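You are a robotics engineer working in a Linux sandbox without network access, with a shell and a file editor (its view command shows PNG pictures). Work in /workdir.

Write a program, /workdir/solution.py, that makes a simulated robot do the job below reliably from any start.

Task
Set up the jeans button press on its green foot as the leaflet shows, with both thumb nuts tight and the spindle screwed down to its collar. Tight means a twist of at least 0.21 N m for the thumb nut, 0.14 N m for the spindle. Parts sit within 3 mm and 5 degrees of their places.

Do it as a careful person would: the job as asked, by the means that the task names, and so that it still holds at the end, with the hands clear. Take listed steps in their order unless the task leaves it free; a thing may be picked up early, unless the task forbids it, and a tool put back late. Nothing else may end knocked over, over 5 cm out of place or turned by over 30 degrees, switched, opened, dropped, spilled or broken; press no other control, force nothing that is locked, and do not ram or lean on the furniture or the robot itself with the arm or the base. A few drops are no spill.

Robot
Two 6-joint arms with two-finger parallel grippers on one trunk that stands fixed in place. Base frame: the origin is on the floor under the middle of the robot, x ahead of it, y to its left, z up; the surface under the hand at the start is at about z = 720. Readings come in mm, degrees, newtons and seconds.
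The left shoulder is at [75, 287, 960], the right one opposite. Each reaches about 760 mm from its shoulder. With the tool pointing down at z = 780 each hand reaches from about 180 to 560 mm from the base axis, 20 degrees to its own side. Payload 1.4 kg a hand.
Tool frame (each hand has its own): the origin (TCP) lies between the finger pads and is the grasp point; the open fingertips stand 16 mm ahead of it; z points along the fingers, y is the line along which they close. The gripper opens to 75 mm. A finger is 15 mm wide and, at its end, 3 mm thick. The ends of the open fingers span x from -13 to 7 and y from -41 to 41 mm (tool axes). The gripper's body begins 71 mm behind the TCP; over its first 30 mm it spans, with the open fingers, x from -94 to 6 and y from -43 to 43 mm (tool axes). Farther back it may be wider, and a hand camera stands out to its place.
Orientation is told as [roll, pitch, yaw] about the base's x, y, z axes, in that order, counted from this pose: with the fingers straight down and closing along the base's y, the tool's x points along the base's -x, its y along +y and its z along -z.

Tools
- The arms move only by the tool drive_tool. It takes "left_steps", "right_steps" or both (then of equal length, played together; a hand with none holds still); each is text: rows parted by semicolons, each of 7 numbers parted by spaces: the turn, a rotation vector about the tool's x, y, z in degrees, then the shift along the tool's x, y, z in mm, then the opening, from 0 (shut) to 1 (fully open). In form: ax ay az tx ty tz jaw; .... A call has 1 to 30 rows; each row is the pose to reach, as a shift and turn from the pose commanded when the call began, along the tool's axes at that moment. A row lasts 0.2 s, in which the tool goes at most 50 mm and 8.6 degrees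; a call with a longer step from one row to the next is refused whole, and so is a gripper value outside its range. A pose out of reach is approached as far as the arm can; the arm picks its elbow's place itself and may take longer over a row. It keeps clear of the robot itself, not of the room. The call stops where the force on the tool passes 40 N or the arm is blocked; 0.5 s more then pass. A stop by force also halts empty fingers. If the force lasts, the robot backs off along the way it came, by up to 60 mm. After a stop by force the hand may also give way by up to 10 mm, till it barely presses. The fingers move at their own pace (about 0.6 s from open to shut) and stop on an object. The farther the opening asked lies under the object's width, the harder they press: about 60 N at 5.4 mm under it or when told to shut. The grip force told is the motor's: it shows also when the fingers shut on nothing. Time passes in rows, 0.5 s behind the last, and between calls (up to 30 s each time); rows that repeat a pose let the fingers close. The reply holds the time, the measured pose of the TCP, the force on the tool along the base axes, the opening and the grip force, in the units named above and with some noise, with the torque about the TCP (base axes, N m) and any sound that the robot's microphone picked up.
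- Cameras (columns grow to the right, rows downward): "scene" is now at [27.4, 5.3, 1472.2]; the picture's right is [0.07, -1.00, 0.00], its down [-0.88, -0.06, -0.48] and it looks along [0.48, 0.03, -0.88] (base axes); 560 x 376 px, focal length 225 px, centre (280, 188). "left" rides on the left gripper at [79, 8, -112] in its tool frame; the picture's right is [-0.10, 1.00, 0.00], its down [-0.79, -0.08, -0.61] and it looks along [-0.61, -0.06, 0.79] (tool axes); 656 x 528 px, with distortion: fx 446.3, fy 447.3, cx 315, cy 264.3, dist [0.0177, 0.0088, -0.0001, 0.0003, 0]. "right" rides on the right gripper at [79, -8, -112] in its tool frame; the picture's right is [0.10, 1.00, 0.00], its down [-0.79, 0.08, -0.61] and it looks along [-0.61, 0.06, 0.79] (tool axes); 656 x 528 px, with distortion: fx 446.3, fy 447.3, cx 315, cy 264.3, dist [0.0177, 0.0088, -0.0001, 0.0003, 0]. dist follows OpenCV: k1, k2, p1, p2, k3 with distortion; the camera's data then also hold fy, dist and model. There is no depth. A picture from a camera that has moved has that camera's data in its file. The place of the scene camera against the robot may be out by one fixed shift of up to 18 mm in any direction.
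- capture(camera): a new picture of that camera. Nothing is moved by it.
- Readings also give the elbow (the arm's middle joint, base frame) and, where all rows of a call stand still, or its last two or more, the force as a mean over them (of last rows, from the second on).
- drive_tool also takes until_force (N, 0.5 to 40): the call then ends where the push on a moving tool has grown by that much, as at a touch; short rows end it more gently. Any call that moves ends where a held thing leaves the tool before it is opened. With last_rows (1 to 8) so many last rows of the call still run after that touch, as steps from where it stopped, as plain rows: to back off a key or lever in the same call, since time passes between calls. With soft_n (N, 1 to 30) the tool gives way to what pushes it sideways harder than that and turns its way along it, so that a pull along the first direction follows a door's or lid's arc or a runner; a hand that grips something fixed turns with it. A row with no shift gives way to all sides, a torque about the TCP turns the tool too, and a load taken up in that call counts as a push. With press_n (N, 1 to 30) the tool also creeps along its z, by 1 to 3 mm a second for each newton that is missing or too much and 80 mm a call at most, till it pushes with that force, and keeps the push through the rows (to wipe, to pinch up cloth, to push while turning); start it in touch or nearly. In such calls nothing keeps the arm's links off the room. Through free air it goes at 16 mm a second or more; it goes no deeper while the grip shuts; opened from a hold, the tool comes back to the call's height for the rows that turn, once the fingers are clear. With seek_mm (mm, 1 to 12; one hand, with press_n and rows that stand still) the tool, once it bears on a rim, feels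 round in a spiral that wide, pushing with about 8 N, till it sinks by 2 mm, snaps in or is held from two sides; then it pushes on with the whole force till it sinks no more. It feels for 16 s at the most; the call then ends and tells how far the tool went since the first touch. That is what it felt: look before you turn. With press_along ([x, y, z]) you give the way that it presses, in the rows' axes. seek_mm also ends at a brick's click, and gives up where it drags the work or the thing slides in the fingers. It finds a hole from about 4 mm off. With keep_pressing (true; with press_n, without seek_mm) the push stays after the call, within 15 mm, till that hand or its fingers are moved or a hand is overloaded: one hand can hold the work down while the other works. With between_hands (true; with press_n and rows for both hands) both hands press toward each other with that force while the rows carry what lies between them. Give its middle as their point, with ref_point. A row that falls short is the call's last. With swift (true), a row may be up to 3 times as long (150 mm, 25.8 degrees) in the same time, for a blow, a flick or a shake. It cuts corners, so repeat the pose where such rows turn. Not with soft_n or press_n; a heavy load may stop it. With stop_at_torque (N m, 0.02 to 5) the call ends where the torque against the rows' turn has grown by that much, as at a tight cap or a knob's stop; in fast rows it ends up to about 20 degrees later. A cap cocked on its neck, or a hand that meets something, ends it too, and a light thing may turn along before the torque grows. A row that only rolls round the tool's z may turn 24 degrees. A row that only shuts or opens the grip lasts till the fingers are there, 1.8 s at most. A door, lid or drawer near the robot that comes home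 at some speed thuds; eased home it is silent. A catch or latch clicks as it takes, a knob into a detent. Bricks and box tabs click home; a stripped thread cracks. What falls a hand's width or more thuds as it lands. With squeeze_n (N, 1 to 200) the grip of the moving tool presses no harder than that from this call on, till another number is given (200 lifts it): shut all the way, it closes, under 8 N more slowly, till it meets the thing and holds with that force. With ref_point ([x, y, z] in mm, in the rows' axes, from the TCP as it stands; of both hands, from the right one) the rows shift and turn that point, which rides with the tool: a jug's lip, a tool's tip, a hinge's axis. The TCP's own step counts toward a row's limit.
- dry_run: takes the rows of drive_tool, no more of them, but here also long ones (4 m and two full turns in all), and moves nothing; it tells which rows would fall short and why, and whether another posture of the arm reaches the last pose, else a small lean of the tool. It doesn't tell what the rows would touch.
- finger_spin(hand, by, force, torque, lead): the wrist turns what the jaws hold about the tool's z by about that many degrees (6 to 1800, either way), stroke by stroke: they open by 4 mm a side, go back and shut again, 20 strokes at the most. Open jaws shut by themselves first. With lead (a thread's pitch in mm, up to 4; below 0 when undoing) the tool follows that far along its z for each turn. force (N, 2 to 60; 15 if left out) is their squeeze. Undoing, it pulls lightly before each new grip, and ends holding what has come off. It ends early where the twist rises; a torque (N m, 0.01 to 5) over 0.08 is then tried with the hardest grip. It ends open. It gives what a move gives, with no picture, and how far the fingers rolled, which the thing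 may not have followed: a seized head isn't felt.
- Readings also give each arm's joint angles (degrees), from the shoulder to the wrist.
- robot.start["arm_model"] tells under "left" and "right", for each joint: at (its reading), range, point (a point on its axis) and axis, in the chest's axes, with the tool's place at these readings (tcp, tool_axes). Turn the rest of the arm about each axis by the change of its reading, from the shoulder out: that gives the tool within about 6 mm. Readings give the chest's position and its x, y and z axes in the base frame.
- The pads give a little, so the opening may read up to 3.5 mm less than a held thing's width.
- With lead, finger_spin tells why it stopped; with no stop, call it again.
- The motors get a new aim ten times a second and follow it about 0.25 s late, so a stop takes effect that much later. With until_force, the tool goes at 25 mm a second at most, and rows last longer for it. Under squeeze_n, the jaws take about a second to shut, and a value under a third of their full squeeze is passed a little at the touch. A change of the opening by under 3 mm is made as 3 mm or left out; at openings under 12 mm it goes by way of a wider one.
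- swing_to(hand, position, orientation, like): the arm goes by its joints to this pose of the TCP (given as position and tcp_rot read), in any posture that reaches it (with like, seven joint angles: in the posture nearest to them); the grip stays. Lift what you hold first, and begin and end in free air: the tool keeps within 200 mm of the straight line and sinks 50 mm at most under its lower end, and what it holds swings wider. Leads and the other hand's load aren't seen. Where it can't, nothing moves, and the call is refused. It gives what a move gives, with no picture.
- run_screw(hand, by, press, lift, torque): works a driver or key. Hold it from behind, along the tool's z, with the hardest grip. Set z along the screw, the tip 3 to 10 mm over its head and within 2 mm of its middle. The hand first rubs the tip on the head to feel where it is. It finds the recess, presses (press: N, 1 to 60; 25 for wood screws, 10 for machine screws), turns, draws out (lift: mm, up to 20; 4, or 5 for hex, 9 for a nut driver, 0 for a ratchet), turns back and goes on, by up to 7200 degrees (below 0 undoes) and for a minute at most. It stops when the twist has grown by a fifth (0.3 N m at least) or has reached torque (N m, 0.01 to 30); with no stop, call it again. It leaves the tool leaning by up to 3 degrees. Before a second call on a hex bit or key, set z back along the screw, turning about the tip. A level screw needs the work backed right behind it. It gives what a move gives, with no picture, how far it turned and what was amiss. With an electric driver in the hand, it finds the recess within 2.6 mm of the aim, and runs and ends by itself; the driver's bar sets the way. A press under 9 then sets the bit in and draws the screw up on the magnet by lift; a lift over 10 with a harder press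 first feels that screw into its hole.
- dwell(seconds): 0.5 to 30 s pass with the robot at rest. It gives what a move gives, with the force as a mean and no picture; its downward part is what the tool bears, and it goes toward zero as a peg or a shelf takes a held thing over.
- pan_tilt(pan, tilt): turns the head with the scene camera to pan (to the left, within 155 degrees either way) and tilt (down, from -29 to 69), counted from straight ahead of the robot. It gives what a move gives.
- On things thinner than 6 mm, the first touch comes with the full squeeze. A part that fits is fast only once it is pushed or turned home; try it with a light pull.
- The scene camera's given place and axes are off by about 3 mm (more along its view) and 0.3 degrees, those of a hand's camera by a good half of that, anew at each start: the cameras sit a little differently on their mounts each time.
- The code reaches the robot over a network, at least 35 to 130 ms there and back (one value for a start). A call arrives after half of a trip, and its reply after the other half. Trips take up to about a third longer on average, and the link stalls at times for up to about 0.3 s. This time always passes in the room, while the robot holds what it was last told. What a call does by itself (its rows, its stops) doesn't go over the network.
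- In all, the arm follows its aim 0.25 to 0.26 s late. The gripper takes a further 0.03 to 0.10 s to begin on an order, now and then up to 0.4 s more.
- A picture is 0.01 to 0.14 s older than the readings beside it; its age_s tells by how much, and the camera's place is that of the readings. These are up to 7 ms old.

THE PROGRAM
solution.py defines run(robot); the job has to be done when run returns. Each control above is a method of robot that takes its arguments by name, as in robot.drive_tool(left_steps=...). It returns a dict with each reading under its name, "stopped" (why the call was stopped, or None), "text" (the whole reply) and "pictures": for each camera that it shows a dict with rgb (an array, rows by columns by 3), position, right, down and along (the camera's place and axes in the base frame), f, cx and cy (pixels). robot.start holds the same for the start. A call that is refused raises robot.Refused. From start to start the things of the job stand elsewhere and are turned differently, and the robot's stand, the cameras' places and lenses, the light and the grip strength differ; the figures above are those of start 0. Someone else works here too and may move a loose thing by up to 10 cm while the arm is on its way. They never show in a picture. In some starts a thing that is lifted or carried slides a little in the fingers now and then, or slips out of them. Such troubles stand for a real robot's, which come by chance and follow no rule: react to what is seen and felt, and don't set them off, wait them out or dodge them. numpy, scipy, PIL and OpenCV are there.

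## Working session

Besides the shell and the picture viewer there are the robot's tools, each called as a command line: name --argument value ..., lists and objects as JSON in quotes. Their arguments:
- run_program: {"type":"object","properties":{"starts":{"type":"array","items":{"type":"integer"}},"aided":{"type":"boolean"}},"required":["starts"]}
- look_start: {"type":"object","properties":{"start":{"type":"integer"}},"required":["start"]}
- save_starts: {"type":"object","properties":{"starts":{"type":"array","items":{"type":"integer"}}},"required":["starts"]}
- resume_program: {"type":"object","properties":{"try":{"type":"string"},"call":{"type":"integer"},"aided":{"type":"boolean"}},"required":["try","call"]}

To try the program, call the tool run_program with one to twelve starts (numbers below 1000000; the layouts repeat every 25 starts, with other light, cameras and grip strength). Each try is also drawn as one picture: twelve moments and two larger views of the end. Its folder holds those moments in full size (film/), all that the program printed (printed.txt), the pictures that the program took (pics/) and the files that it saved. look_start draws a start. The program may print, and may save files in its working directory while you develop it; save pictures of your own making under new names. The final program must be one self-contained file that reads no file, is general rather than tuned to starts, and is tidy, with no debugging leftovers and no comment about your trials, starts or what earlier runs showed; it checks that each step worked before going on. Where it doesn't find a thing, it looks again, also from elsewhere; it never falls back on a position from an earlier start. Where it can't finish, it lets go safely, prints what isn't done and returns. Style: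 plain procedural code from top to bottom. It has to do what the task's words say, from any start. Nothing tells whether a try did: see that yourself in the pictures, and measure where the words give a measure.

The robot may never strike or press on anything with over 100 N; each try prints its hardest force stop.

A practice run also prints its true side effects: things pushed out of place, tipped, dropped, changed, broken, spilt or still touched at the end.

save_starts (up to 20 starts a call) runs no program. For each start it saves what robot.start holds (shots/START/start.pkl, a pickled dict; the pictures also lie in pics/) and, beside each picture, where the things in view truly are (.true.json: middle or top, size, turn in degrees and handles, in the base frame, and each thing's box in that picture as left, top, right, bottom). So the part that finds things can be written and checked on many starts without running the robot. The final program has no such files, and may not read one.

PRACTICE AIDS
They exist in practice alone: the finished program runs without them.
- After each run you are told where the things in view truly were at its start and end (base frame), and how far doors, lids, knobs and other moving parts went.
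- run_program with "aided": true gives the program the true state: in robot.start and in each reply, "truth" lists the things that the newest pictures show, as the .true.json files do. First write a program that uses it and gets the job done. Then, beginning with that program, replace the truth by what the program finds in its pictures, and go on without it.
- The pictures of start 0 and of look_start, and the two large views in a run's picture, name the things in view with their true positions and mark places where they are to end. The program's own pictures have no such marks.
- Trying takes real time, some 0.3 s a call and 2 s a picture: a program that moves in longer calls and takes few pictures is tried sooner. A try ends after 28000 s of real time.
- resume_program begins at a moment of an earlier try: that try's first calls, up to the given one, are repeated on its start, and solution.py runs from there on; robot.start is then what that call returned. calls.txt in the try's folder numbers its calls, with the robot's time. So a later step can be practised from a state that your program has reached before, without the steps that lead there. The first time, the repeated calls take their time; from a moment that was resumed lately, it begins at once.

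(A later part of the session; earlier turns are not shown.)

```bash
cd /workdir; ls; wc -l src/*.py
```

```text
build.py
cal.py
dev.py
e1.py
e10.py
e11.py
e12.py
e2.py
e20.py
e21.py
e22.py
e23.py
e24.py
e3.py
e4.py
e5.py
e6.py
e7.py
e8.py
e9.py
endsheet.py
final_051.py
final_056.py
footfits.pkl
geo.py
geo2.py
geo3.py
kin.py
lib0.py
lint.py
mc0.txt
mc1.txt
mc2.txt
mc3.txt
mc4.txt
mc5.txt
off.py
old
parts.py
pics
runs
sheet.py
shots
show.py
solution.py
src
src_039
src_041
src_042
src_044
src_046
src_047
src_048
src_049
src_050
src_051
src_056
src_057_before
st.py
start0
sub.py
t_319.py
t_any.py
t_any2.py
t_any3.py
t_b.py
t_body.py
t_body2.py
t_cd.py
t_cd2.py
t_cd3.py
t_cock.py
t_die.py
t_die2.py
t_die3.py
t_down.py
t_drop.py
t_far.py
t_flip.py
t_flip2.py
t_lay.py
t_map.py
t_map2.py
t_mc.py
t_meet.py
t_motor.py
t_off.py
t_plan.py
t_plan2.py
t_reach.py
t_rel.py
t_scene.py
t_stop.py
t_syn.py
t_syn2.py
t_turn.py
t_up.py
t_up2.py
t_wide.py
tq.py
tr.py
tr2.py
v
vis.py
x1.py
x10.py
x11.py
x12.py
x15.py
x16.py
x17.py
x18.py
x19.py
x20.py
x21.py
x22.py
x23.py
x24.py
x3.py
x4.py
x5.py
x6.py
x7.py
x8.py
x9.py
zoom.py
   157 src/a_base.py
   111 src/b_models.py
   310 src/c_vision.py
    84 src/d_survey.py
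    90 src/e_calib.py
   192 src/f_motion.py
   355 src/g_plan.py
   228 src/h_find.py
   198 src/i_take.py
   277 src/j_put.py
   134 src/k_screw.py
   109 src/l_run.py
    53 src/z_debug.py
  2298 total
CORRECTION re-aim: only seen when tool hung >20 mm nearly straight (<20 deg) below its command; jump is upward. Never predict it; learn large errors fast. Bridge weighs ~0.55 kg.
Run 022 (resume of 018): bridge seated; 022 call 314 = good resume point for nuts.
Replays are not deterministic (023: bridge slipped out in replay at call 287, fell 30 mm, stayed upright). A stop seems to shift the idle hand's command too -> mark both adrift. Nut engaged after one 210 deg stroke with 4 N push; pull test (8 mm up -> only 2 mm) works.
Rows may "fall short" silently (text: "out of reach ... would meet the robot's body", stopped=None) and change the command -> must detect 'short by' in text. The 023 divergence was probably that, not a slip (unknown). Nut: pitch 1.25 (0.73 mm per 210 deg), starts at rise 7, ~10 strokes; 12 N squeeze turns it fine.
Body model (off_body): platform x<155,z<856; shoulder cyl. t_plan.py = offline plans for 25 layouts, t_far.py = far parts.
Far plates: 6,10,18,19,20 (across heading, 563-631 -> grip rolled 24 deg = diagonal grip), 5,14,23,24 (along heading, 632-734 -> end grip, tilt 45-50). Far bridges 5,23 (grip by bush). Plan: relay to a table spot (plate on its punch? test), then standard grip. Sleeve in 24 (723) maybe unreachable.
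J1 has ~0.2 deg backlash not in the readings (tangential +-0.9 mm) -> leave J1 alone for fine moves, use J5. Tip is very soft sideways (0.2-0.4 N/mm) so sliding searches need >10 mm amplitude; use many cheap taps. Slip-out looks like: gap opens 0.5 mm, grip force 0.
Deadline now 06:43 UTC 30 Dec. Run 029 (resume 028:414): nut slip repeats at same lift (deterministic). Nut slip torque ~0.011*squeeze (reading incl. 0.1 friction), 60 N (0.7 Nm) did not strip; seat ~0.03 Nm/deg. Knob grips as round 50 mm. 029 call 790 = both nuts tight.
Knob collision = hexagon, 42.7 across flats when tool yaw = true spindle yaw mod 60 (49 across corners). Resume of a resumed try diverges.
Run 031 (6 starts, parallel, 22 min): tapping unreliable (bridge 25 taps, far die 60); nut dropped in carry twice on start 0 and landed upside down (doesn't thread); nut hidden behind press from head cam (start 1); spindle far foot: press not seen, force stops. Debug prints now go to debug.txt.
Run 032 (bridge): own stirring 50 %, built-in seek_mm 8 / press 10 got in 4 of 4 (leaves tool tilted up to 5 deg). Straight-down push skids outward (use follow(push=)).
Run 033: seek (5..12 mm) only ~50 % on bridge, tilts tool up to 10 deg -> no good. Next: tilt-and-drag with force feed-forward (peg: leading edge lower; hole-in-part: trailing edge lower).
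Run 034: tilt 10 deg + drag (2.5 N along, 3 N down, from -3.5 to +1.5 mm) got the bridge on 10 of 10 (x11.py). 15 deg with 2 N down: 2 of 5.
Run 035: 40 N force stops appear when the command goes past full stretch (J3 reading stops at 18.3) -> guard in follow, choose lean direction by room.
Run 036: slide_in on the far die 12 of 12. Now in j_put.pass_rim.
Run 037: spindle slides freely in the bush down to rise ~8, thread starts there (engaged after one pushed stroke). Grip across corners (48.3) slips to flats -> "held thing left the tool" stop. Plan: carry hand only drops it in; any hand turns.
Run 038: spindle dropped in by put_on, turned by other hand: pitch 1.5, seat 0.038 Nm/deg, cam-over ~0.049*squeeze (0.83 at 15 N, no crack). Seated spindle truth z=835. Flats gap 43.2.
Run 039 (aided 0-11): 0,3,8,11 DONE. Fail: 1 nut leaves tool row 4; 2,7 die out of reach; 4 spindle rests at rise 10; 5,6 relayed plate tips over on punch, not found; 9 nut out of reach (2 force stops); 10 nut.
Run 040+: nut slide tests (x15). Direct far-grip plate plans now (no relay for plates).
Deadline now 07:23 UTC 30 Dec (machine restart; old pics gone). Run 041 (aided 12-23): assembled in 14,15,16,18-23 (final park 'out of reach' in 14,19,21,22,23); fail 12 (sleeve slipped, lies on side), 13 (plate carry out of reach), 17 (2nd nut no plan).
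```

```bash
cd /workdir; cat src/a_*.py src/b_*.py src/c_*.py
```

```text
"""Sets up the jeans button press in the leaflet's order.

The head camera finds the parts. Each hand camera is calibrated on the fixed foot and then
measures the parts on the table, in the fingers and on the press by fitting their edges.
Lengths are in mm, angles in degrees, poses are 4 x 4 matrices.
"""
from functools import partial
from itertools import product

import cv2
import numpy as np
from scipy.optimize import least_squares
from scipy.spatial import KDTree
from scipy.spatial.transform import Rotation

TABLE = 720.0
SIDE = {'left': 1, 'right': -1}
STATE = {}


class Trouble(Exception):
    """A step has not worked."""


# ---------------------------------------------------------------- poses

def turn(vector):
    return Rotation.from_rotvec(vector, degrees=True).as_matrix()


def about(axis, angle):
    c, s = np.cos(np.radians(angle)), np.sin(np.radians(angle))
    i, j = (axis + 1) % 3, (axis + 2) % 3
    R = np.eye(3)
    R[i, i], R[i, j], R[j, i], R[j, j] = c, -s, s, c
    return R


def pose(R, p):
    T = np.eye(4)
    T[:3, :3], T[:3, 3] = R, p
    return T


def flat(x=0.0, y=0.0, z=0.0, yaw=0.0):
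    return pose(about(2, yaw), [x, y, z])


def inv(T):
    return pose(T[:3, :3].T, -T[:3, :3].T @ T[:3, 3])


def apply(T, points):
    return np.asarray(points, float) @ T[:3, :3].T + T[:3, 3]


def twist(x):
    return pose(turn(x[3:]), x[:3])


def untwist(T):
    return np.r_[T[:3, 3], Rotation.from_matrix(T[:3, :3]).as_rotvec(degrees=True)]


def yaw_of(T):
    return np.degrees(np.arctan2(-T[0, 1], T[1, 1]))


def lean_of(T):
    return np.degrees(np.arccos(np.clip(T[2, 2], -1, 1)))


def wrap(angle, period=360):
    return (angle + period / 2) % period - period / 2


def apart(A, B):
    return np.hypot(*(A[:2, 3] - B[:2, 3]))


# ---------------------------------------------------------------- the arms

DOWN = np.diag([-1.0, 1.0, -1.0])
WRIST_TO_TCP = np.array([44.0, 0.0, 166.3])
UPPER_ARM = 264.0
FOREARM = np.array([245.0, 0.0, 60.0])
WRIST_LINK = 74.0
JOINT_LOW = np.array([-140, -60, 24, -80, -80, -112])
JOINT_HIGH = np.array([140, 110, 168, 80, 80, 112])
HAND_BALLS = np.array([(-21, 0, -10, 53), (-41, 0, -73, 78), (89, 0, -122, 21)], float)   # middle and radius


def other(hand):
    return 'right' if hand == 'left' else 'left'


def arm_base(hand):
    return np.array([60.0, 300.0 * SIDE[hand], 960.0])


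def heading(hand, point):
    way = point[:2] - arm_base(hand)[:2]
    return np.degrees(np.arctan2(way[1], way[0]))


def aim(yaw, tilt):
    """The tool's axes with the fingers pointing down and leaning by tilt toward yaw."""
    return about(2, yaw) @ about(1, -tilt) @ DOWN


def chain(hand, q):
    """The tool's pose, and each joint's axis and a point on it."""
    R1 = about(2, q[0])
    shoulder = arm_base(hand) + R1 @ [20, 0, 0]
    elbow = shoulder + R1 @ about(1, q[1]) @ [0, 0, UPPER_ARM]
    knuckle = elbow + R1 @ about(1, q[1] + q[2] - 90) @ FOREARM
    R4 = R1 @ about(1, q[1] + q[2] + q[3] - 180)
    wrist = knuckle - R4[:, 2] * WRIST_LINK
    R5 = R4 @ about(0, q[4])
    R = R5 @ about(2, q[5]) @ DOWN
    axes = np.array([R1[:, 2], R1[:, 1], R1[:, 1], R1[:, 1], R4[:, 0], R5[:, 2]])
    points = np.array([arm_base(hand), shoulder, elbow, knuckle, wrist, wrist])
    return pose(R, wrist + R @ WRIST_TO_TCP), axes, points


def joints(hand, T):
    """The joint angles for a tool pose, elbow up. Out of reach, the elbow is straight."""
    wrist = T[:3, 3] - T[:3, :3] @ WRIST_TO_TCP - arm_base(hand)
    q0 = np.degrees(np.arctan2(wrist[1], wrist[0]))
    M = about(2, -q0) @ T[:3, :3] @ DOWN
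    pitch = np.arctan2(M[0, 2], M[2, 2])
    out = np.hypot(wrist[0], wrist[1]) + WRIST_LINK * np.sin(pitch) - 20
    up = wrist[2] + WRIST_LINK * np.cos(pitch)
    length = np.linalg.norm(FOREARM)
    bend = np.arccos(np.clip((out ** 2 + up ** 2 - UPPER_ARM ** 2 - length ** 2) / (2 * UPPER_ARM * length), -1, 1))
    q1 = np.arctan2(out, up) - np.arctan2(length * np.sin(bend), UPPER_ARM + length * np.cos(bend))
    q2 = bend + np.arctan2(FOREARM[2], FOREARM[0])
    roll = np.arcsin(np.clip(-M[1, 2], -1, 1))
    return np.r_[q0, np.degrees([q1, q2, pitch + np.pi - q1 - q2, roll, np.arctan2(M[1, 0], M[1, 1])])]


def off_body(hand, T):
    """How far the hand stays from the robot's platform, mast and shoulder at this true tool pose."""
    read = chain(hand, joints(hand, T) - STATE['errors'][OFFSETS[hand]])[0]
    x, y, z = apply(read, HAND_BALLS[:, :3]).T
    platform = np.linalg.norm(np.maximum([x - 155, np.abs(y) - 420, z - 856], 0), axis=0)
    shoulder = np.linalg.norm(np.maximum([np.hypot(x - 63, np.abs(y) - 300) - 47, z - 1018], 0), axis=0)
    return (np.min([platform, shoulder, np.hypot(x, y) - 70], axis=0) - HAND_BALLS[:, 3]).min()


def room(hand, T):
    """What the arm has to spare at a true tool pose: degrees in its tightest joint, mm of reach or to the body."""
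    q = joints(hand, T) - STATE['errors'][OFFSETS[hand]]
    if joints(hand, T)[2] < 15:
        return -20.0
    reach = 129 * (np.cos(np.radians(JOINT_LOW[2] - 14)) - np.cos(np.radians(q[2] - 14)))
    return min((q - JOINT_LOW).min(), (JOINT_HIGH - q).min(), reach, off_body(hand, T) - 6)


# ---------------------------------------------------------------- shapes of the parts

def prism(x, half_x, half_y, radius, z0, z1, colour, kind='solid', lobes=0.0):
    """An upright prism with rounded corners. Its kind is 'solid', 'hole', 'cover' (edges unused)
    or 'under' (in the shadow, with edges unused, while the part is upright)."""
    core = np.array([half_x - radius, half_y - radius], float)
    count = int(np.clip(round(radius * 1.1), 2, 18))
    bow = (np.arange(count) + 0.5) / count * np.pi / 2
    bow = np.c_[np.cos(bow), np.sin(bow)]
    rim, out = [], []
    for quarter in range(4):
        a, b = core if quarter % 2 == 0 else core[::-1]
        n = int(round(b / 1.6))
        side = np.c_[np.full(n, a + radius), ((np.arange(n) + 0.5) / max(n, 1) * 2 - 1) * b]
        R = about(2, 90 * quarter)[:2, :2]
        rim.append(np.r_[side, [a, b] + radius * bow] @ R.T)
        out.append(np.r_[np.tile([1.0, 0.0], (n, 1)), bow] @ R.T)
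    rim, out = np.vstack(rim), np.vstack(out)
    if lobes:
        rim = rim - out * lobes * (1 - np.cos(6 * np.arctan2(rim[:, 1:], rim[:, :1]))) / 2
        out = (np.roll(rim, -1, 0) - np.roll(rim, 1, 0))[:, ::-1] * [1, -1]
        out /= np.linalg.norm(out, axis=1, keepdims=True)
    return dict(at=np.array([x, 0.0]), core=core, radius=radius, z=(z0, z1), colour=colour, kind=kind,
                rim=rim + [x, 0], out=out, lobes=lobes)


def rod(x, radius, z0, z1, colour, kind='solid', lobes=0.0):
    return prism(x, radius, radius, radius, z0, z1, colour, kind, lobes)


def moved(model, x, z, yaw=0):
    """The model shifted, with its lobes turned by yaw."""
    R = about(2, yaw)[:2, :2]
    model = [dict(p, rim=p['rim'] @ R.T, out=p['out'] @ R.T) if p['lobes'] else p for p in model]
    return [dict(p, at=p['at'] + [x, 0], rim=p['rim'] + [x, 0], z=(p['z'][0] + z, p['z'][1] + z)) for p in model]


POST_X, FOOT_TOP, POST_TOP, STUD_TOP = 52.0, 22.0, 92.0, 120.0
DIE_X, SPINDLE_X, BLOCK_TOP, COLLAR_Z, REST_TOP = -45.0, 40.0, 36.0, 49.0, 22.0
MODELS = {
    'foot': [prism(0, 79.8, 39.85, 8.1, 0.6, 21.7, 'green'), prism(0, 103.6, 15.6, 2, 0.6, 6.3, 'green'),
             rod(0, 9.4, 0, 21.7, 'black', 'hole')]
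            + [rod(s * POST_X, 6.95, 21.7, 91.2, 'steel') for s in (-1, 1)]
            + [rod(s * POST_X, 3.9, 91.2, 119.6, 'steel') for s in (-1, 1)],
    'die': [rod(0, 13.8, 0.3, 13.4, 'black'), rod(0, 7.9, -13, 0, 'black')],
    'sleeve': [rod(0, 12.8, 0.3, 35.8, 'red'), rod(0, 7.5, 0, 35.8, 'black', 'hole')],
    'plate': [prism(0, 67.85, 15.85, 5.9, 0.3, 13.8, 'steel'), rod(0, 9, -12, 0, 'black', 'under')]
             + [rod(s * POST_X, 8.5, 0, 14, 'steel', 'hole') for s in (-1, 1)],
    'bridge': [prism(0, 67.9, 15.9, 6.3, 0.3, 18, 'green'), rod(0, 13.8, 18, 25.6, 'brass'),
               rod(0, 6.3, 0, 25.6, 'black', 'hole')]
              + [rod(s * POST_X, 4.6, 0, 18, 'black', 'hole') for s in (-1, 1)],
    'nut': [rod(0, 13.55, 5.5, 15.6, 'brass'), rod(0, 10, 0, 5.5, 'brass', 'under'),
            rod(0, 4.15, 0, 15.9, 'black', 'hole')],
    'spindle': [rod(0, 5.9, -45, 0, 'steel'), rod(0, 10.85, 0, 5, 'steel'), rod(0, 6.9, 5, 22.5, 'steel'),
                rod(0, 24.35, 22.5, 37.6, 'black', lobes=4.1)],
    'block': [prism(0, 84.8, 24.8, 3.9, 0.5, 35.7, 'wood')],
    'rest': [prism(0, 59.8, 24.8, 1, 0.3, 5.2, 'wood')]
            + [prism(s * 30, 5.8, 22.6, 1, 5.2, 21.8, 'wood') for s in (-1, 1)],
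}
MODELS['spindle'] = moved(MODELS['spindle'], 0, 0, 30)
POST = moved(MODELS['foot'][4::2], -POST_X, 0)
# The parts that wait in a holder, and their places in it.
HOLDERS = {'die': ('block', flat(DIE_X, 0, BLOCK_TOP)), 'spindle': ('block', flat(SPINDLE_X, 0, COLLAR_Z)),
           'plate': ('rest', flat(z=REST_TOP))}

# Top and side colours, in a picture where the table is 170.
PAINT = {'green': ((58, 104, 76), (40, 76, 54)), 'red': ((140, 42, 42), (112, 26, 26)),
         'brass': ((185, 138, 50), (135, 98, 36)), 'wood': ((165, 122, 78), (122, 86, 52)),
         'steel': ((108, 108, 110), (100, 100, 100)), 'black': ((56, 56, 58), (36, 36, 38))}


def rim_at(p, z):
    return np.c_[p['rim'], np.full(len(p['rim']), z)]


def beside(points, p):
    """How far points lie to the side of a prism."""
    return np.hypot(*np.maximum(np.abs(points[:, :2] - p['at']) - p['core'], 0).T) - p['radius']


def upper(name):
    """A part's model without the pin or shank that sticks in a hole."""
    return [p for p in MODELS[name] if p['z'][1] > 0 or p['kind'] == 'under']


def holder(name):
    """What a part is looked for as, and its place in that."""
    return HOLDERS[name] if name in HOLDERS and name not in STATE['taken'] else (name, flat())


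def model_of(name, but=None):
    """A thing's model, with the parts that it still holds."""
    held = [(part, holder(part)[1]) for part in HOLDERS if part not in (name, but) and holder(part)[0] == name]
    return MODELS[name] + [p for part, inside in held for p in moved(upper(part), inside[0, 3], inside[2, 3])]


def lowest(name, place):
    return min(apply(place, rim_at(p, z))[:, 2].min() for p in MODELS[name] for z in p['z'])


def middle_of(name, place):
    widest = max(MODELS[name], key=lambda p: p['radius'] + p['core'][0])
    return apply(place, [0, 0, np.mean(widest['z'])])


def resting_on(name, R, point):
    """The pose of a part with these axes that rests on the point's level, with its middle over the point."""
    T = pose(R, 0)
    return flat(*(point - middle_of(name, T))[:2], point[2] - lowest(name, T)) @ T


# ---------------------------------------------------------------- pictures

FINGER_FRONT = np.array([(7, 0, -70), (7, 0, 12), (4, 0, 16), (4, 3, 16), (7, 3.5, 12), (7, 4.7, 2),
                         (7, 8, -15), (7, 11, -22), (7, 18, -36), (7, 36, -70)], float)
FINGER_PAD = np.array([(7, 0, -70), (7, 0, 12), (4, 0, 16), (-4, 0, 16), (-7, 0, 13.5), (-22.5, 0, -5),
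                       (-76, 0, -70)], float)
FACES = np.r_[[(np.cos(a), np.sin(a), 0) for a in np.arange(24) * np.pi / 12], [(0, 0, 1), (0, 0, -1)]]
FAR_RIM, NEAR_RIM, BOTTOM_RIM, OUTLINE, HOLE_RIM = range(5)
EDGE_WEIGHT = np.array([1, 0.6, 0.7, 1, 0.8])


def ramp(x, zero, one):
    return np.clip((x - zero) / (one - zero), 0, 1)


def camera_pose(picture):
    U, _, V = np.linalg.svd(np.array([picture['right'], picture['down'], picture['along']]).T)
    return pose(U @ V, picture['position'])


def prepare(picture):
    """A view: the picture balanced on the table's white, its colour maps and its lens."""
    rgb = cv2.GaussianBlur(picture['rgb'].astype(np.float32), (0, 0), 0.7)
    pixels = rgb[::4, ::4].reshape(-1, 3)
    top = pixels.max(1)
    pale = (pixels.min(1) > 0.7 * top) & (top > 70) & (top < 250)
    white = np.median(pixels[pale], 0) if pale.sum() > 200 else np.full(3, 170.0)
    rgb = rgb * (170 / white).astype(np.float32)
    r, g, b = cv2.split(cv2.GaussianBlur(rgb, (0, 0), 0.6))
    level = np.maximum(np.maximum(r, g), b) + 10
    warm = ramp((r - b) / level, 0.18, 0.35) * ramp(g / (r + 1), 0.42, 0.55)
    tint = dict(green=ramp((g - np.maximum(r, 0.85 * b)) / level, 0.07, 0.25), brass=warm, wood=warm,
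                red=ramp((r - 1.6 * np.maximum(g, b)) / level, 0.1, 0.35), dark=ramp(level, 200, 20),
                black=ramp(level, 110, 70) * ramp(np.abs(r - g) + np.abs(g - b), 30, 15))
    tint['steel'] = 1 - np.clip(tint['green'] + tint['red'] + warm, 0, 1)
    return dict(rgb=rgb, tint=tint, hidden=np.zeros(r.shape, np.uint8), camera=camera_pose(picture),
                f=np.array([picture['f'], picture.get('fy', picture['f'])]),
                centre=np.array([picture['cx'], picture['cy']]), dist=np.array(picture.get('dist', np.zeros(5)), float))


def project(view, points):
    """Pixels of points given in the camera's frame."""
    x = points[:, :2] / np.maximum(points[:, 2:], 5)
    r2 = np.minimum((x * x).sum(1, keepdims=True), 2)
    k1, k2, p1, p2, k3 = view['dist']
    x = x * (1 + r2 * (k1 + r2 * (k2 + r2 * k3))) + 2 * x[:, :1] * x[:, 1:] * [p1, p2] + (r2 + 2 * x * x) * [p2, p1]
    return x * view['f'] + view['centre']


def onto_level(view, pixel, z):
    """Where the ray through a pixel meets the height z."""
    x = np.asarray(pixel, float)
    guess = (x - view['centre']) / view['f']
    for _ in range(3):
        guess = guess + (x - project(view, np.array([[*guess * 100, 100]]))[0]) / view['f']
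    ray, eye = view['camera'][:3, :3] @ [*guess, 1], view['camera'][:3, 3]
    return eye + ray * (z - eye[2]) / min(ray[2], -0.05)


def fill(image, pixels, value=1):
    cv2.fillPoly(image, [np.round(np.clip(pixels, -5000, 5000) * 16).astype(np.int32)], value, shift=4)


def finger_mask(view, camera, gap):
    """The part of a hand camera's picture that the gripper covers."""
    mask = np.zeros_like(view['hidden'])
    for side in (-1, 1):
        for face in (FINGER_FRONT, FINGER_PAD):
            fill(mask, project(view, apply(inv(camera), (face + [0, gap / 2, 0]) * [1, side, 1])))
    a, b = project(view, apply(inv(camera), [(-35, -60, -48), (-35, 60, -48)]))
    way = (b - a) / np.linalg.norm(b - a) * 1000
    fill(mask, np.array([a - way, b + way, b + way + [0, 2000], a - way + [0, 2000]]))
    return mask


def outlines(view, model, T):
    """For each prism, the farthest first: itself, and the pixels of its nearer end and of its outline."""
    eye = inv(T)[2, 3]
    for p in sorted(model, key=lambda p: (min(eye - p['z'][0], p['z'][1] - eye, 0), p['kind'] == 'hole')):
        far, near = (project(view, apply(T, rim_at(p, z))) for z in p['z'][::1 if eye > np.mean(p['z']) else -1])
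        both = near if p['kind'] == 'hole' else np.r_[far, near]
        yield p, near, cv2.convexHull(both.astype(np.float32))[:, 0]


def silhouette(view, model, place):
    mask = np.zeros_like(view['hidden'])
    for _, _, outline in outlines(view, model, inv(view['camera']) @ place):
        fill(mask, outline)
    return mask


def grown(mask, pixels):
    return cv2.dilate(mask, cv2.getStructuringElement(cv2.MORPH_ELLIPSE, (2 * pixels + 1, 2 * pixels + 1)))


def features(rgb):
    """Colour and darkness, all zero on the bare table."""
    r, g, b = cv2.split(rgb)
    total = r + g + b + 45
    return cv2.merge([3 * (r - g) / total, 2 * (g - b) / total, 0.7 * np.clip(1 - total / 555, 0, 1)])


def search(view, model, place, span, yaws=(0,), shrink=2):
    """Slides a painted model over the picture. Returns the best likeness (1 is perfect) and that place."""
    best = (0.0, place)
    if 'features' not in view:
        seen = (view['hidden'] == 0).astype(np.float32)
        view['features'] = np.dstack([features(view['rgb']) * seen[..., None], seen])
    height, width = view['hidden'].shape
    for yaw in yaws:
        turned = flat(*place[:3, 3], yaw) @ pose(place[:3, :3], 0)
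        T = inv(view['camera']) @ turned
        shapes = list(outlines(view, model, T))
        pixels = np.vstack([outline for _, _, outline in shapes])
        band = 3 * shrink
        low = np.maximum(np.floor(pixels.min(0)) - band, -span).astype(int)
        size = (np.minimum(pixels.max(0) + band, [width + span, height + span]) - low).astype(int) // shrink + 1
        if T[2, 3] < 40 or size.min() < 4:
            continue
        canvas = np.full((3 * size[1], 3 * size[0], 4), (170, 170, 170, 0), np.float32)
        for p, end, outline in shapes:
            for face, colour in zip((outline, end), PAINT[p['colour']][::-1 if abs(place[2, 2]) > 0.7 else 1]):
                fill(canvas, (face - low + 0.5) * 3 / shrink - 0.5, (*colour, 1))
        canvas = cv2.GaussianBlur(cv2.resize(canvas, tuple(size), interpolation=cv2.INTER_AREA), (0, 0), 1.0 / shrink)
        wanted = features(canvas[..., :3].copy())
        near = grown((canvas[..., 3] > 0.3).astype(np.uint8), 3).astype(np.float32)
        steps = span // shrink
        corner = np.float32([[1, 0, steps * shrink - low[0]], [0, 1, steps * shrink - low[1]]])
        patch = cv2.warpAffine(view['features'], corner, tuple((size + 2 * steps) * shrink))
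        patch = cv2.resize(patch, tuple(size + 2 * steps), interpolation=cv2.INTER_AREA)
        there, energy = patch[..., :3].copy(), (wanted ** 2).sum(2)
        likeness = 2 * cv2.matchTemplate(there, wanted, cv2.TM_CCORR) / (
            cv2.matchTemplate((there ** 2).sum(2), near, cv2.TM_CCORR)
            + cv2.matchTemplate(0.15 + 0.85 * patch[..., 3], energy, cv2.TM_CCORR) + 1e-3)
        row, column = np.unravel_index(likeness.argmax(), likeness.shape)
        if likeness[row, column] > best[0]:
            middle = apply(turned, [0, 0, np.mean(model[0]['z'])])
            pixel = project(view, apply(inv(view['camera']), [middle]))[0] + (np.array([column, row]) - steps) * shrink
            best = (float(likeness[row, column]), flat(*(onto_level(view, pixel, middle[2]) - middle)) @ turned)
    return best


def edges(model, eye, upright):
    """Points on the edges that show from eye, with their tangents, outward ways, prisms and roles."""
    found = []

    def add(points, tangent, outward, index, role):
        n = len(points)
        found.append(np.c_[points, np.broadcast_to(tangent, (n, 3)), np.broadcast_to(outward, (n, 3)),
                           np.full(n, index), np.broadcast_to(role, n)])

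    for index, p in enumerate(model):
        z0, z1 = p['z']
        if p['kind'] == 'cover' or (p['kind'] == 'under' and upright):
            continue
        out = np.c_[p['out'], np.zeros(len(p['out']))]
        along = np.cross([0, 0, 1], out)
        for z, way in ((z1, 1), (z0, -1)):
            rim = rim_at(p, z)
            facing, end_shows = ((eye - rim) * out).sum(1) > 0, (eye[2] - z) * way > 0
            if end_shows and p['kind'] == 'hole':
                add(rim, along, -out, index, HOLE_RIM)
            elif end_shows:
                add(rim, along, out, index, np.where(facing, NEAR_RIM, FAR_RIM))
            elif p['kind'] != 'hole':
                add(rim[facing], along[facing], out[facing] + [0, 0, way], index, BOTTOM_RIM)
        middle = p['at'] - eye[:2]
        if p['kind'] == 'hole' or p['lobes'] or beside(eye[None], p)[0] < 1:
            continue
        corners = middle + p['core'] * [(1, 1), (-1, 1), (-1, -1), (1, -1)]
        ahead = np.arctan2(middle[1], middle[0])
        bearing = wrap(np.arctan2(corners[:, 1], corners[:, 0]) - ahead, 2 * np.pi)
        half = np.arcsin(np.minimum(p['radius'] / np.hypot(*corners.T), 1))
        count = max(2, int((z1 - z0) / 2))
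        heights = z0 + (z1 - z0) * (np.arange(count) + 0.5) / count
        for side in (-1, 1):
            k = np.argmax(side * bearing + half)
            angle = ahead + bearing[k] + side * (half[k] + np.pi / 2)
            way = np.array([np.cos(angle), np.sin(angle), 0])
            outline = np.c_[np.tile(eye[:2] + corners[k] + p['radius'] * way[:2], (count, 1)), heights]
            add(outline, [0, 0, 1], way, index, OUTLINE)
    found = np.vstack(found)
    start, way = found[:, :3] @ FACES.T, (eye - found[:, :3]) @ FACES.T
    way[np.abs(way) < 1e-9] = 1e-9
    shows = np.ones(len(found), bool)
    for index, p in enumerate(model):
        if p['kind'] != 'hole':
            sides = FACES[:24, :2] @ p['at'] + np.abs(FACES[:24, :2]) @ p['core'] + p['radius']
            t = (np.r_[sides, p['z'][1] - 0.2, -p['z'][0] - 0.2] - start) / way
            misses = np.where(way < 0, t, 0).max(1).clip(0) >= np.where(way > 0, t, 1).min(1)
            shows &= misses | (found[:, 9] == index)
    found = found[shows]
    return found[:, :3], found[:, 3:6], found[:, 6:9], found[:, 9].astype(int), found[:, 10].astype(int)


def edge_field(view):
    """The picture's edges at half size, each as the cosine and sine of twice its direction."""
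    dx, dy = (cv2.Sobel(view['rgb'], cv2.CV_32F, *order, scale=0.125) for order in ((1, 0), (0, 1)))
    energy = (dx * dx + dy * dy).sum(2) + 1e-3
    strength = ramp(np.sqrt(energy) / (view['rgb'].mean(2) + 30), 0.02, 0.08) * (view['hidden'] == 0) / energy
    field = np.dstack([(dy * dy - dx * dx).sum(2), -2 * (dx * dy).sum(2)]) * strength[..., None]
    return cv2.GaussianBlur(field.astype(np.float32), (0, 0), 1.5)[::2, ::2]


def search_edges(view, field, model, place, span, level=True):
    """Slides the model's edges over the picture's, at its level or else across the view. Returns the best
    likeness and that place."""
    T = inv(view['camera']) @ place
    points, tangents = edges(model, inv(T)[:3, 3], lean_of(place) < 45)[:2]
    pixels = project(view, apply(T, points))
    angles = 2 * np.arctan2(*(project(view, apply(T, points + tangents)) - pixels).T[::-1])
    spots = np.round(np.clip(pixels, -200, 900) / 2).astype(int)
    low, size, steps = spots.min(0), np.ptp(spots, axis=0) + 1, span // 2
    wanted = np.zeros((*size[::-1], 2), np.float32)
    np.add.at(wanted, tuple((spots - low).T[::-1]), np.c_[np.cos(angles), np.sin(angles)])
    patch = cv2.warpAffine(field, np.float32([[1, 0, steps - low[0]], [0, 1, steps - low[1]]]), tuple(size + 2 * steps))
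    _, likeness, _, shift = cv2.minMaxLoc(cv2.matchTemplate(patch, wanted, cv2.TM_CCORR))
    middle, shift = points.mean(0), 2 * (np.array(shift) - steps)
    if level:
        point = apply(place, middle)
        way = onto_level(view, project(view, apply(T, [middle]))[0] + shift, point[2]) - point
    else:
        way = view['camera'][:3, :2] @ (shift / view['f']) * apply(T, middle)[2]
    return likeness / len(points), flat(*way) @ place


def sample(image, pixels):
    return cv2.remap(image, pixels.astype(np.float32), None, cv2.INTER_LINEAR, borderMode=cv2.BORDER_REPLICATE)


def match_edges(view, model, T, reach, hidden):
    """Looks across each edge of the model for the picture's edge, up to reach pixels away."""
    points, tangents, outward, index, role = edges(model, inv(T)[:3, 3], lean_of(view['camera'] @ T) < 45)
    pixels = project(view, apply(T, points))
    shows = ((pixels > 4) & (pixels < np.array(hidden.shape[::-1]) - 5)).all(1)
    shows[shows] = hidden[tuple(np.round(pixels[shows, ::-1]).astype(int).T)] == 0
    if shows.sum() < 8:
        return None
    points, tangents, outward, index, role = (a[shows] for a in (points, tangents, outward, index, role))
    pixels = pixels[shows]
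    along = project(view, apply(T, points + 0.2 * tangents)) - pixels
    along /= np.linalg.norm(along, axis=1, keepdims=True) + 1e-9
    normal = np.c_[-along[:, 1], along[:, 0]]
    normal[((project(view, apply(T, points + 0.2 * outward)) - pixels) * normal).sum(1) < 0] *= -1
    steps = np.arange(-2 * reach - 6, 2 * reach + 7) * 0.5
    grid = pixels[:, None] + steps[None, :, None] * normal[:, None]
    profile = sum(sample(view['rgb'], grid + k * along[:, None]) for k in (-1.2, 0, 1.2)) / 3
    slope = np.linalg.norm(profile[:, 7:-5] - profile[:, 5:-7], axis=2)
    contrast = slope / ((profile[:, 7:-5] + profile[:, 5:-7]).mean(2) / 2 + 30)
    likely = np.ones_like(slope)
    for i in np.unique(index):
        p, mine = model[i], index == i
        dark_hole = p['kind'] == 'hole' and p['colour'] == 'black'
        tint = sample(view['tint']['dark' if dark_hole else p['colour']], grid[mine])
        inside, outside = tint[:, 1:-11], tint[:, 11:-1]
        if dark_hole:
            likely[mine] = np.clip(0.15 + 4 * (outside - inside), 0.1, 1)
        elif p['colour'] == 'steel':
            likely[mine] = np.clip(0.6 + inside - outside, 0.1, 1)
        else:
            likely[mine] = np.where(role[mine, None] == NEAR_RIM, 0.7 * np.minimum(inside, outside),
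                                    np.clip(1.75 * inside - 1.5 * outside, 0, 1))
    peak = np.zeros_like(slope, bool)
    peak[:, 1:-1] = (slope[:, 1:-1] >= slope[:, :-2]) & (slope[:, 1:-1] > slope[:, 2:])
    steps = steps[6:-6]
    score = peak * likely * contrast / (contrast + 0.12) * np.exp(-0.5 * (steps / (0.8 * reach)) ** 2)
    score *= sample(hidden, grid[:, 6:-6]) == 0
    rows, best = np.arange(len(score)), score.argmax(1).clip(1, len(steps) - 2)
    before, at, after = (slope[rows, best + k] for k in (-1, 0, 1))
    shift = steps[best] + 0.25 * np.clip((before - after) / np.minimum(before - 2 * at + after, -1e-6), -1, 1)
    weight = np.where(score[rows, best] > 0.08, np.minimum(score[rows, best] / 0.5, 1), 0) * EDGE_WEIGHT[role]
    return dict(points=points, normal=normal, pixels=pixels + shift[:, None] * normal, weight=weight, index=index)


def edge_errors(view, T, match):
    """How far each matched edge lies from the model's, and how that changes with the model's pose."""
    points = apply(T, match['points'])
    scaled = match['normal'] * view['f']
    z = points[:, 2:]
    slope = np.c_[scaled / z, -(scaled * points[:, :2]).sum(1, keepdims=True) / z ** 2] @ T[:3, :3]
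    errors = ((match['pixels'] - project(view, points)) * match['normal']).sum(1)
    return errors, np.c_[slope, np.radians(np.cross(match['points'], slope))]


def fit(view, model, expected, sigma, start=None, reach=10, hidden=None):
    """The place at which the model's edges lie on the picture's. Sigma tells how sure the expected place is,
    along and about the base's axes. Edges are sought up to reach pixels away at first, then ever nearer."""
    hidden = view['hidden'] if hidden is None else hidden
    level = np.kron(np.eye(2), expected[:3, :3]) / np.array(sigma, float)[:, None]
    prior = level.T @ level
    T0 = inv(view['camera']) @ expected
    T = T0 if start is None else inv(view['camera']) @ start
    for reach in [reach] + [nearer for nearer in (14, 10, 8, 6, 4, 3, 2) if nearer < reach]:
        match = match_edges(view, model, T, reach, hidden)
        if match is None:
            return dict(place=expected, good=0, share=0.0)
        for scale in (0.6, 0.35, 0.25):
            errors, J = edge_errors(view, T, match)
            weight = match['weight'] / (1 + (errors / max(scale * reach, 0.5)) ** 2) ** 2 / max(1, 0.1 * reach ** 2)
            info = J.T @ (J * weight[:, None])
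            T = T @ twist(np.linalg.solve(info + prior, J.T @ (weight * errors) - prior @ untwist(inv(T0) @ T)))
    good = (np.abs(edge_errors(view, T, match)[0]) < 1) & (match['weight'] > 0)
    view.setdefault('drawn', []).append((T, dict(points=match['points'].astype(np.float16)), good))  #D
    return dict(place=view['camera'] @ T, info=info, good=int(good.sum()), share=good.mean())


def merit(found):
    return found['good'] * found['share']
```

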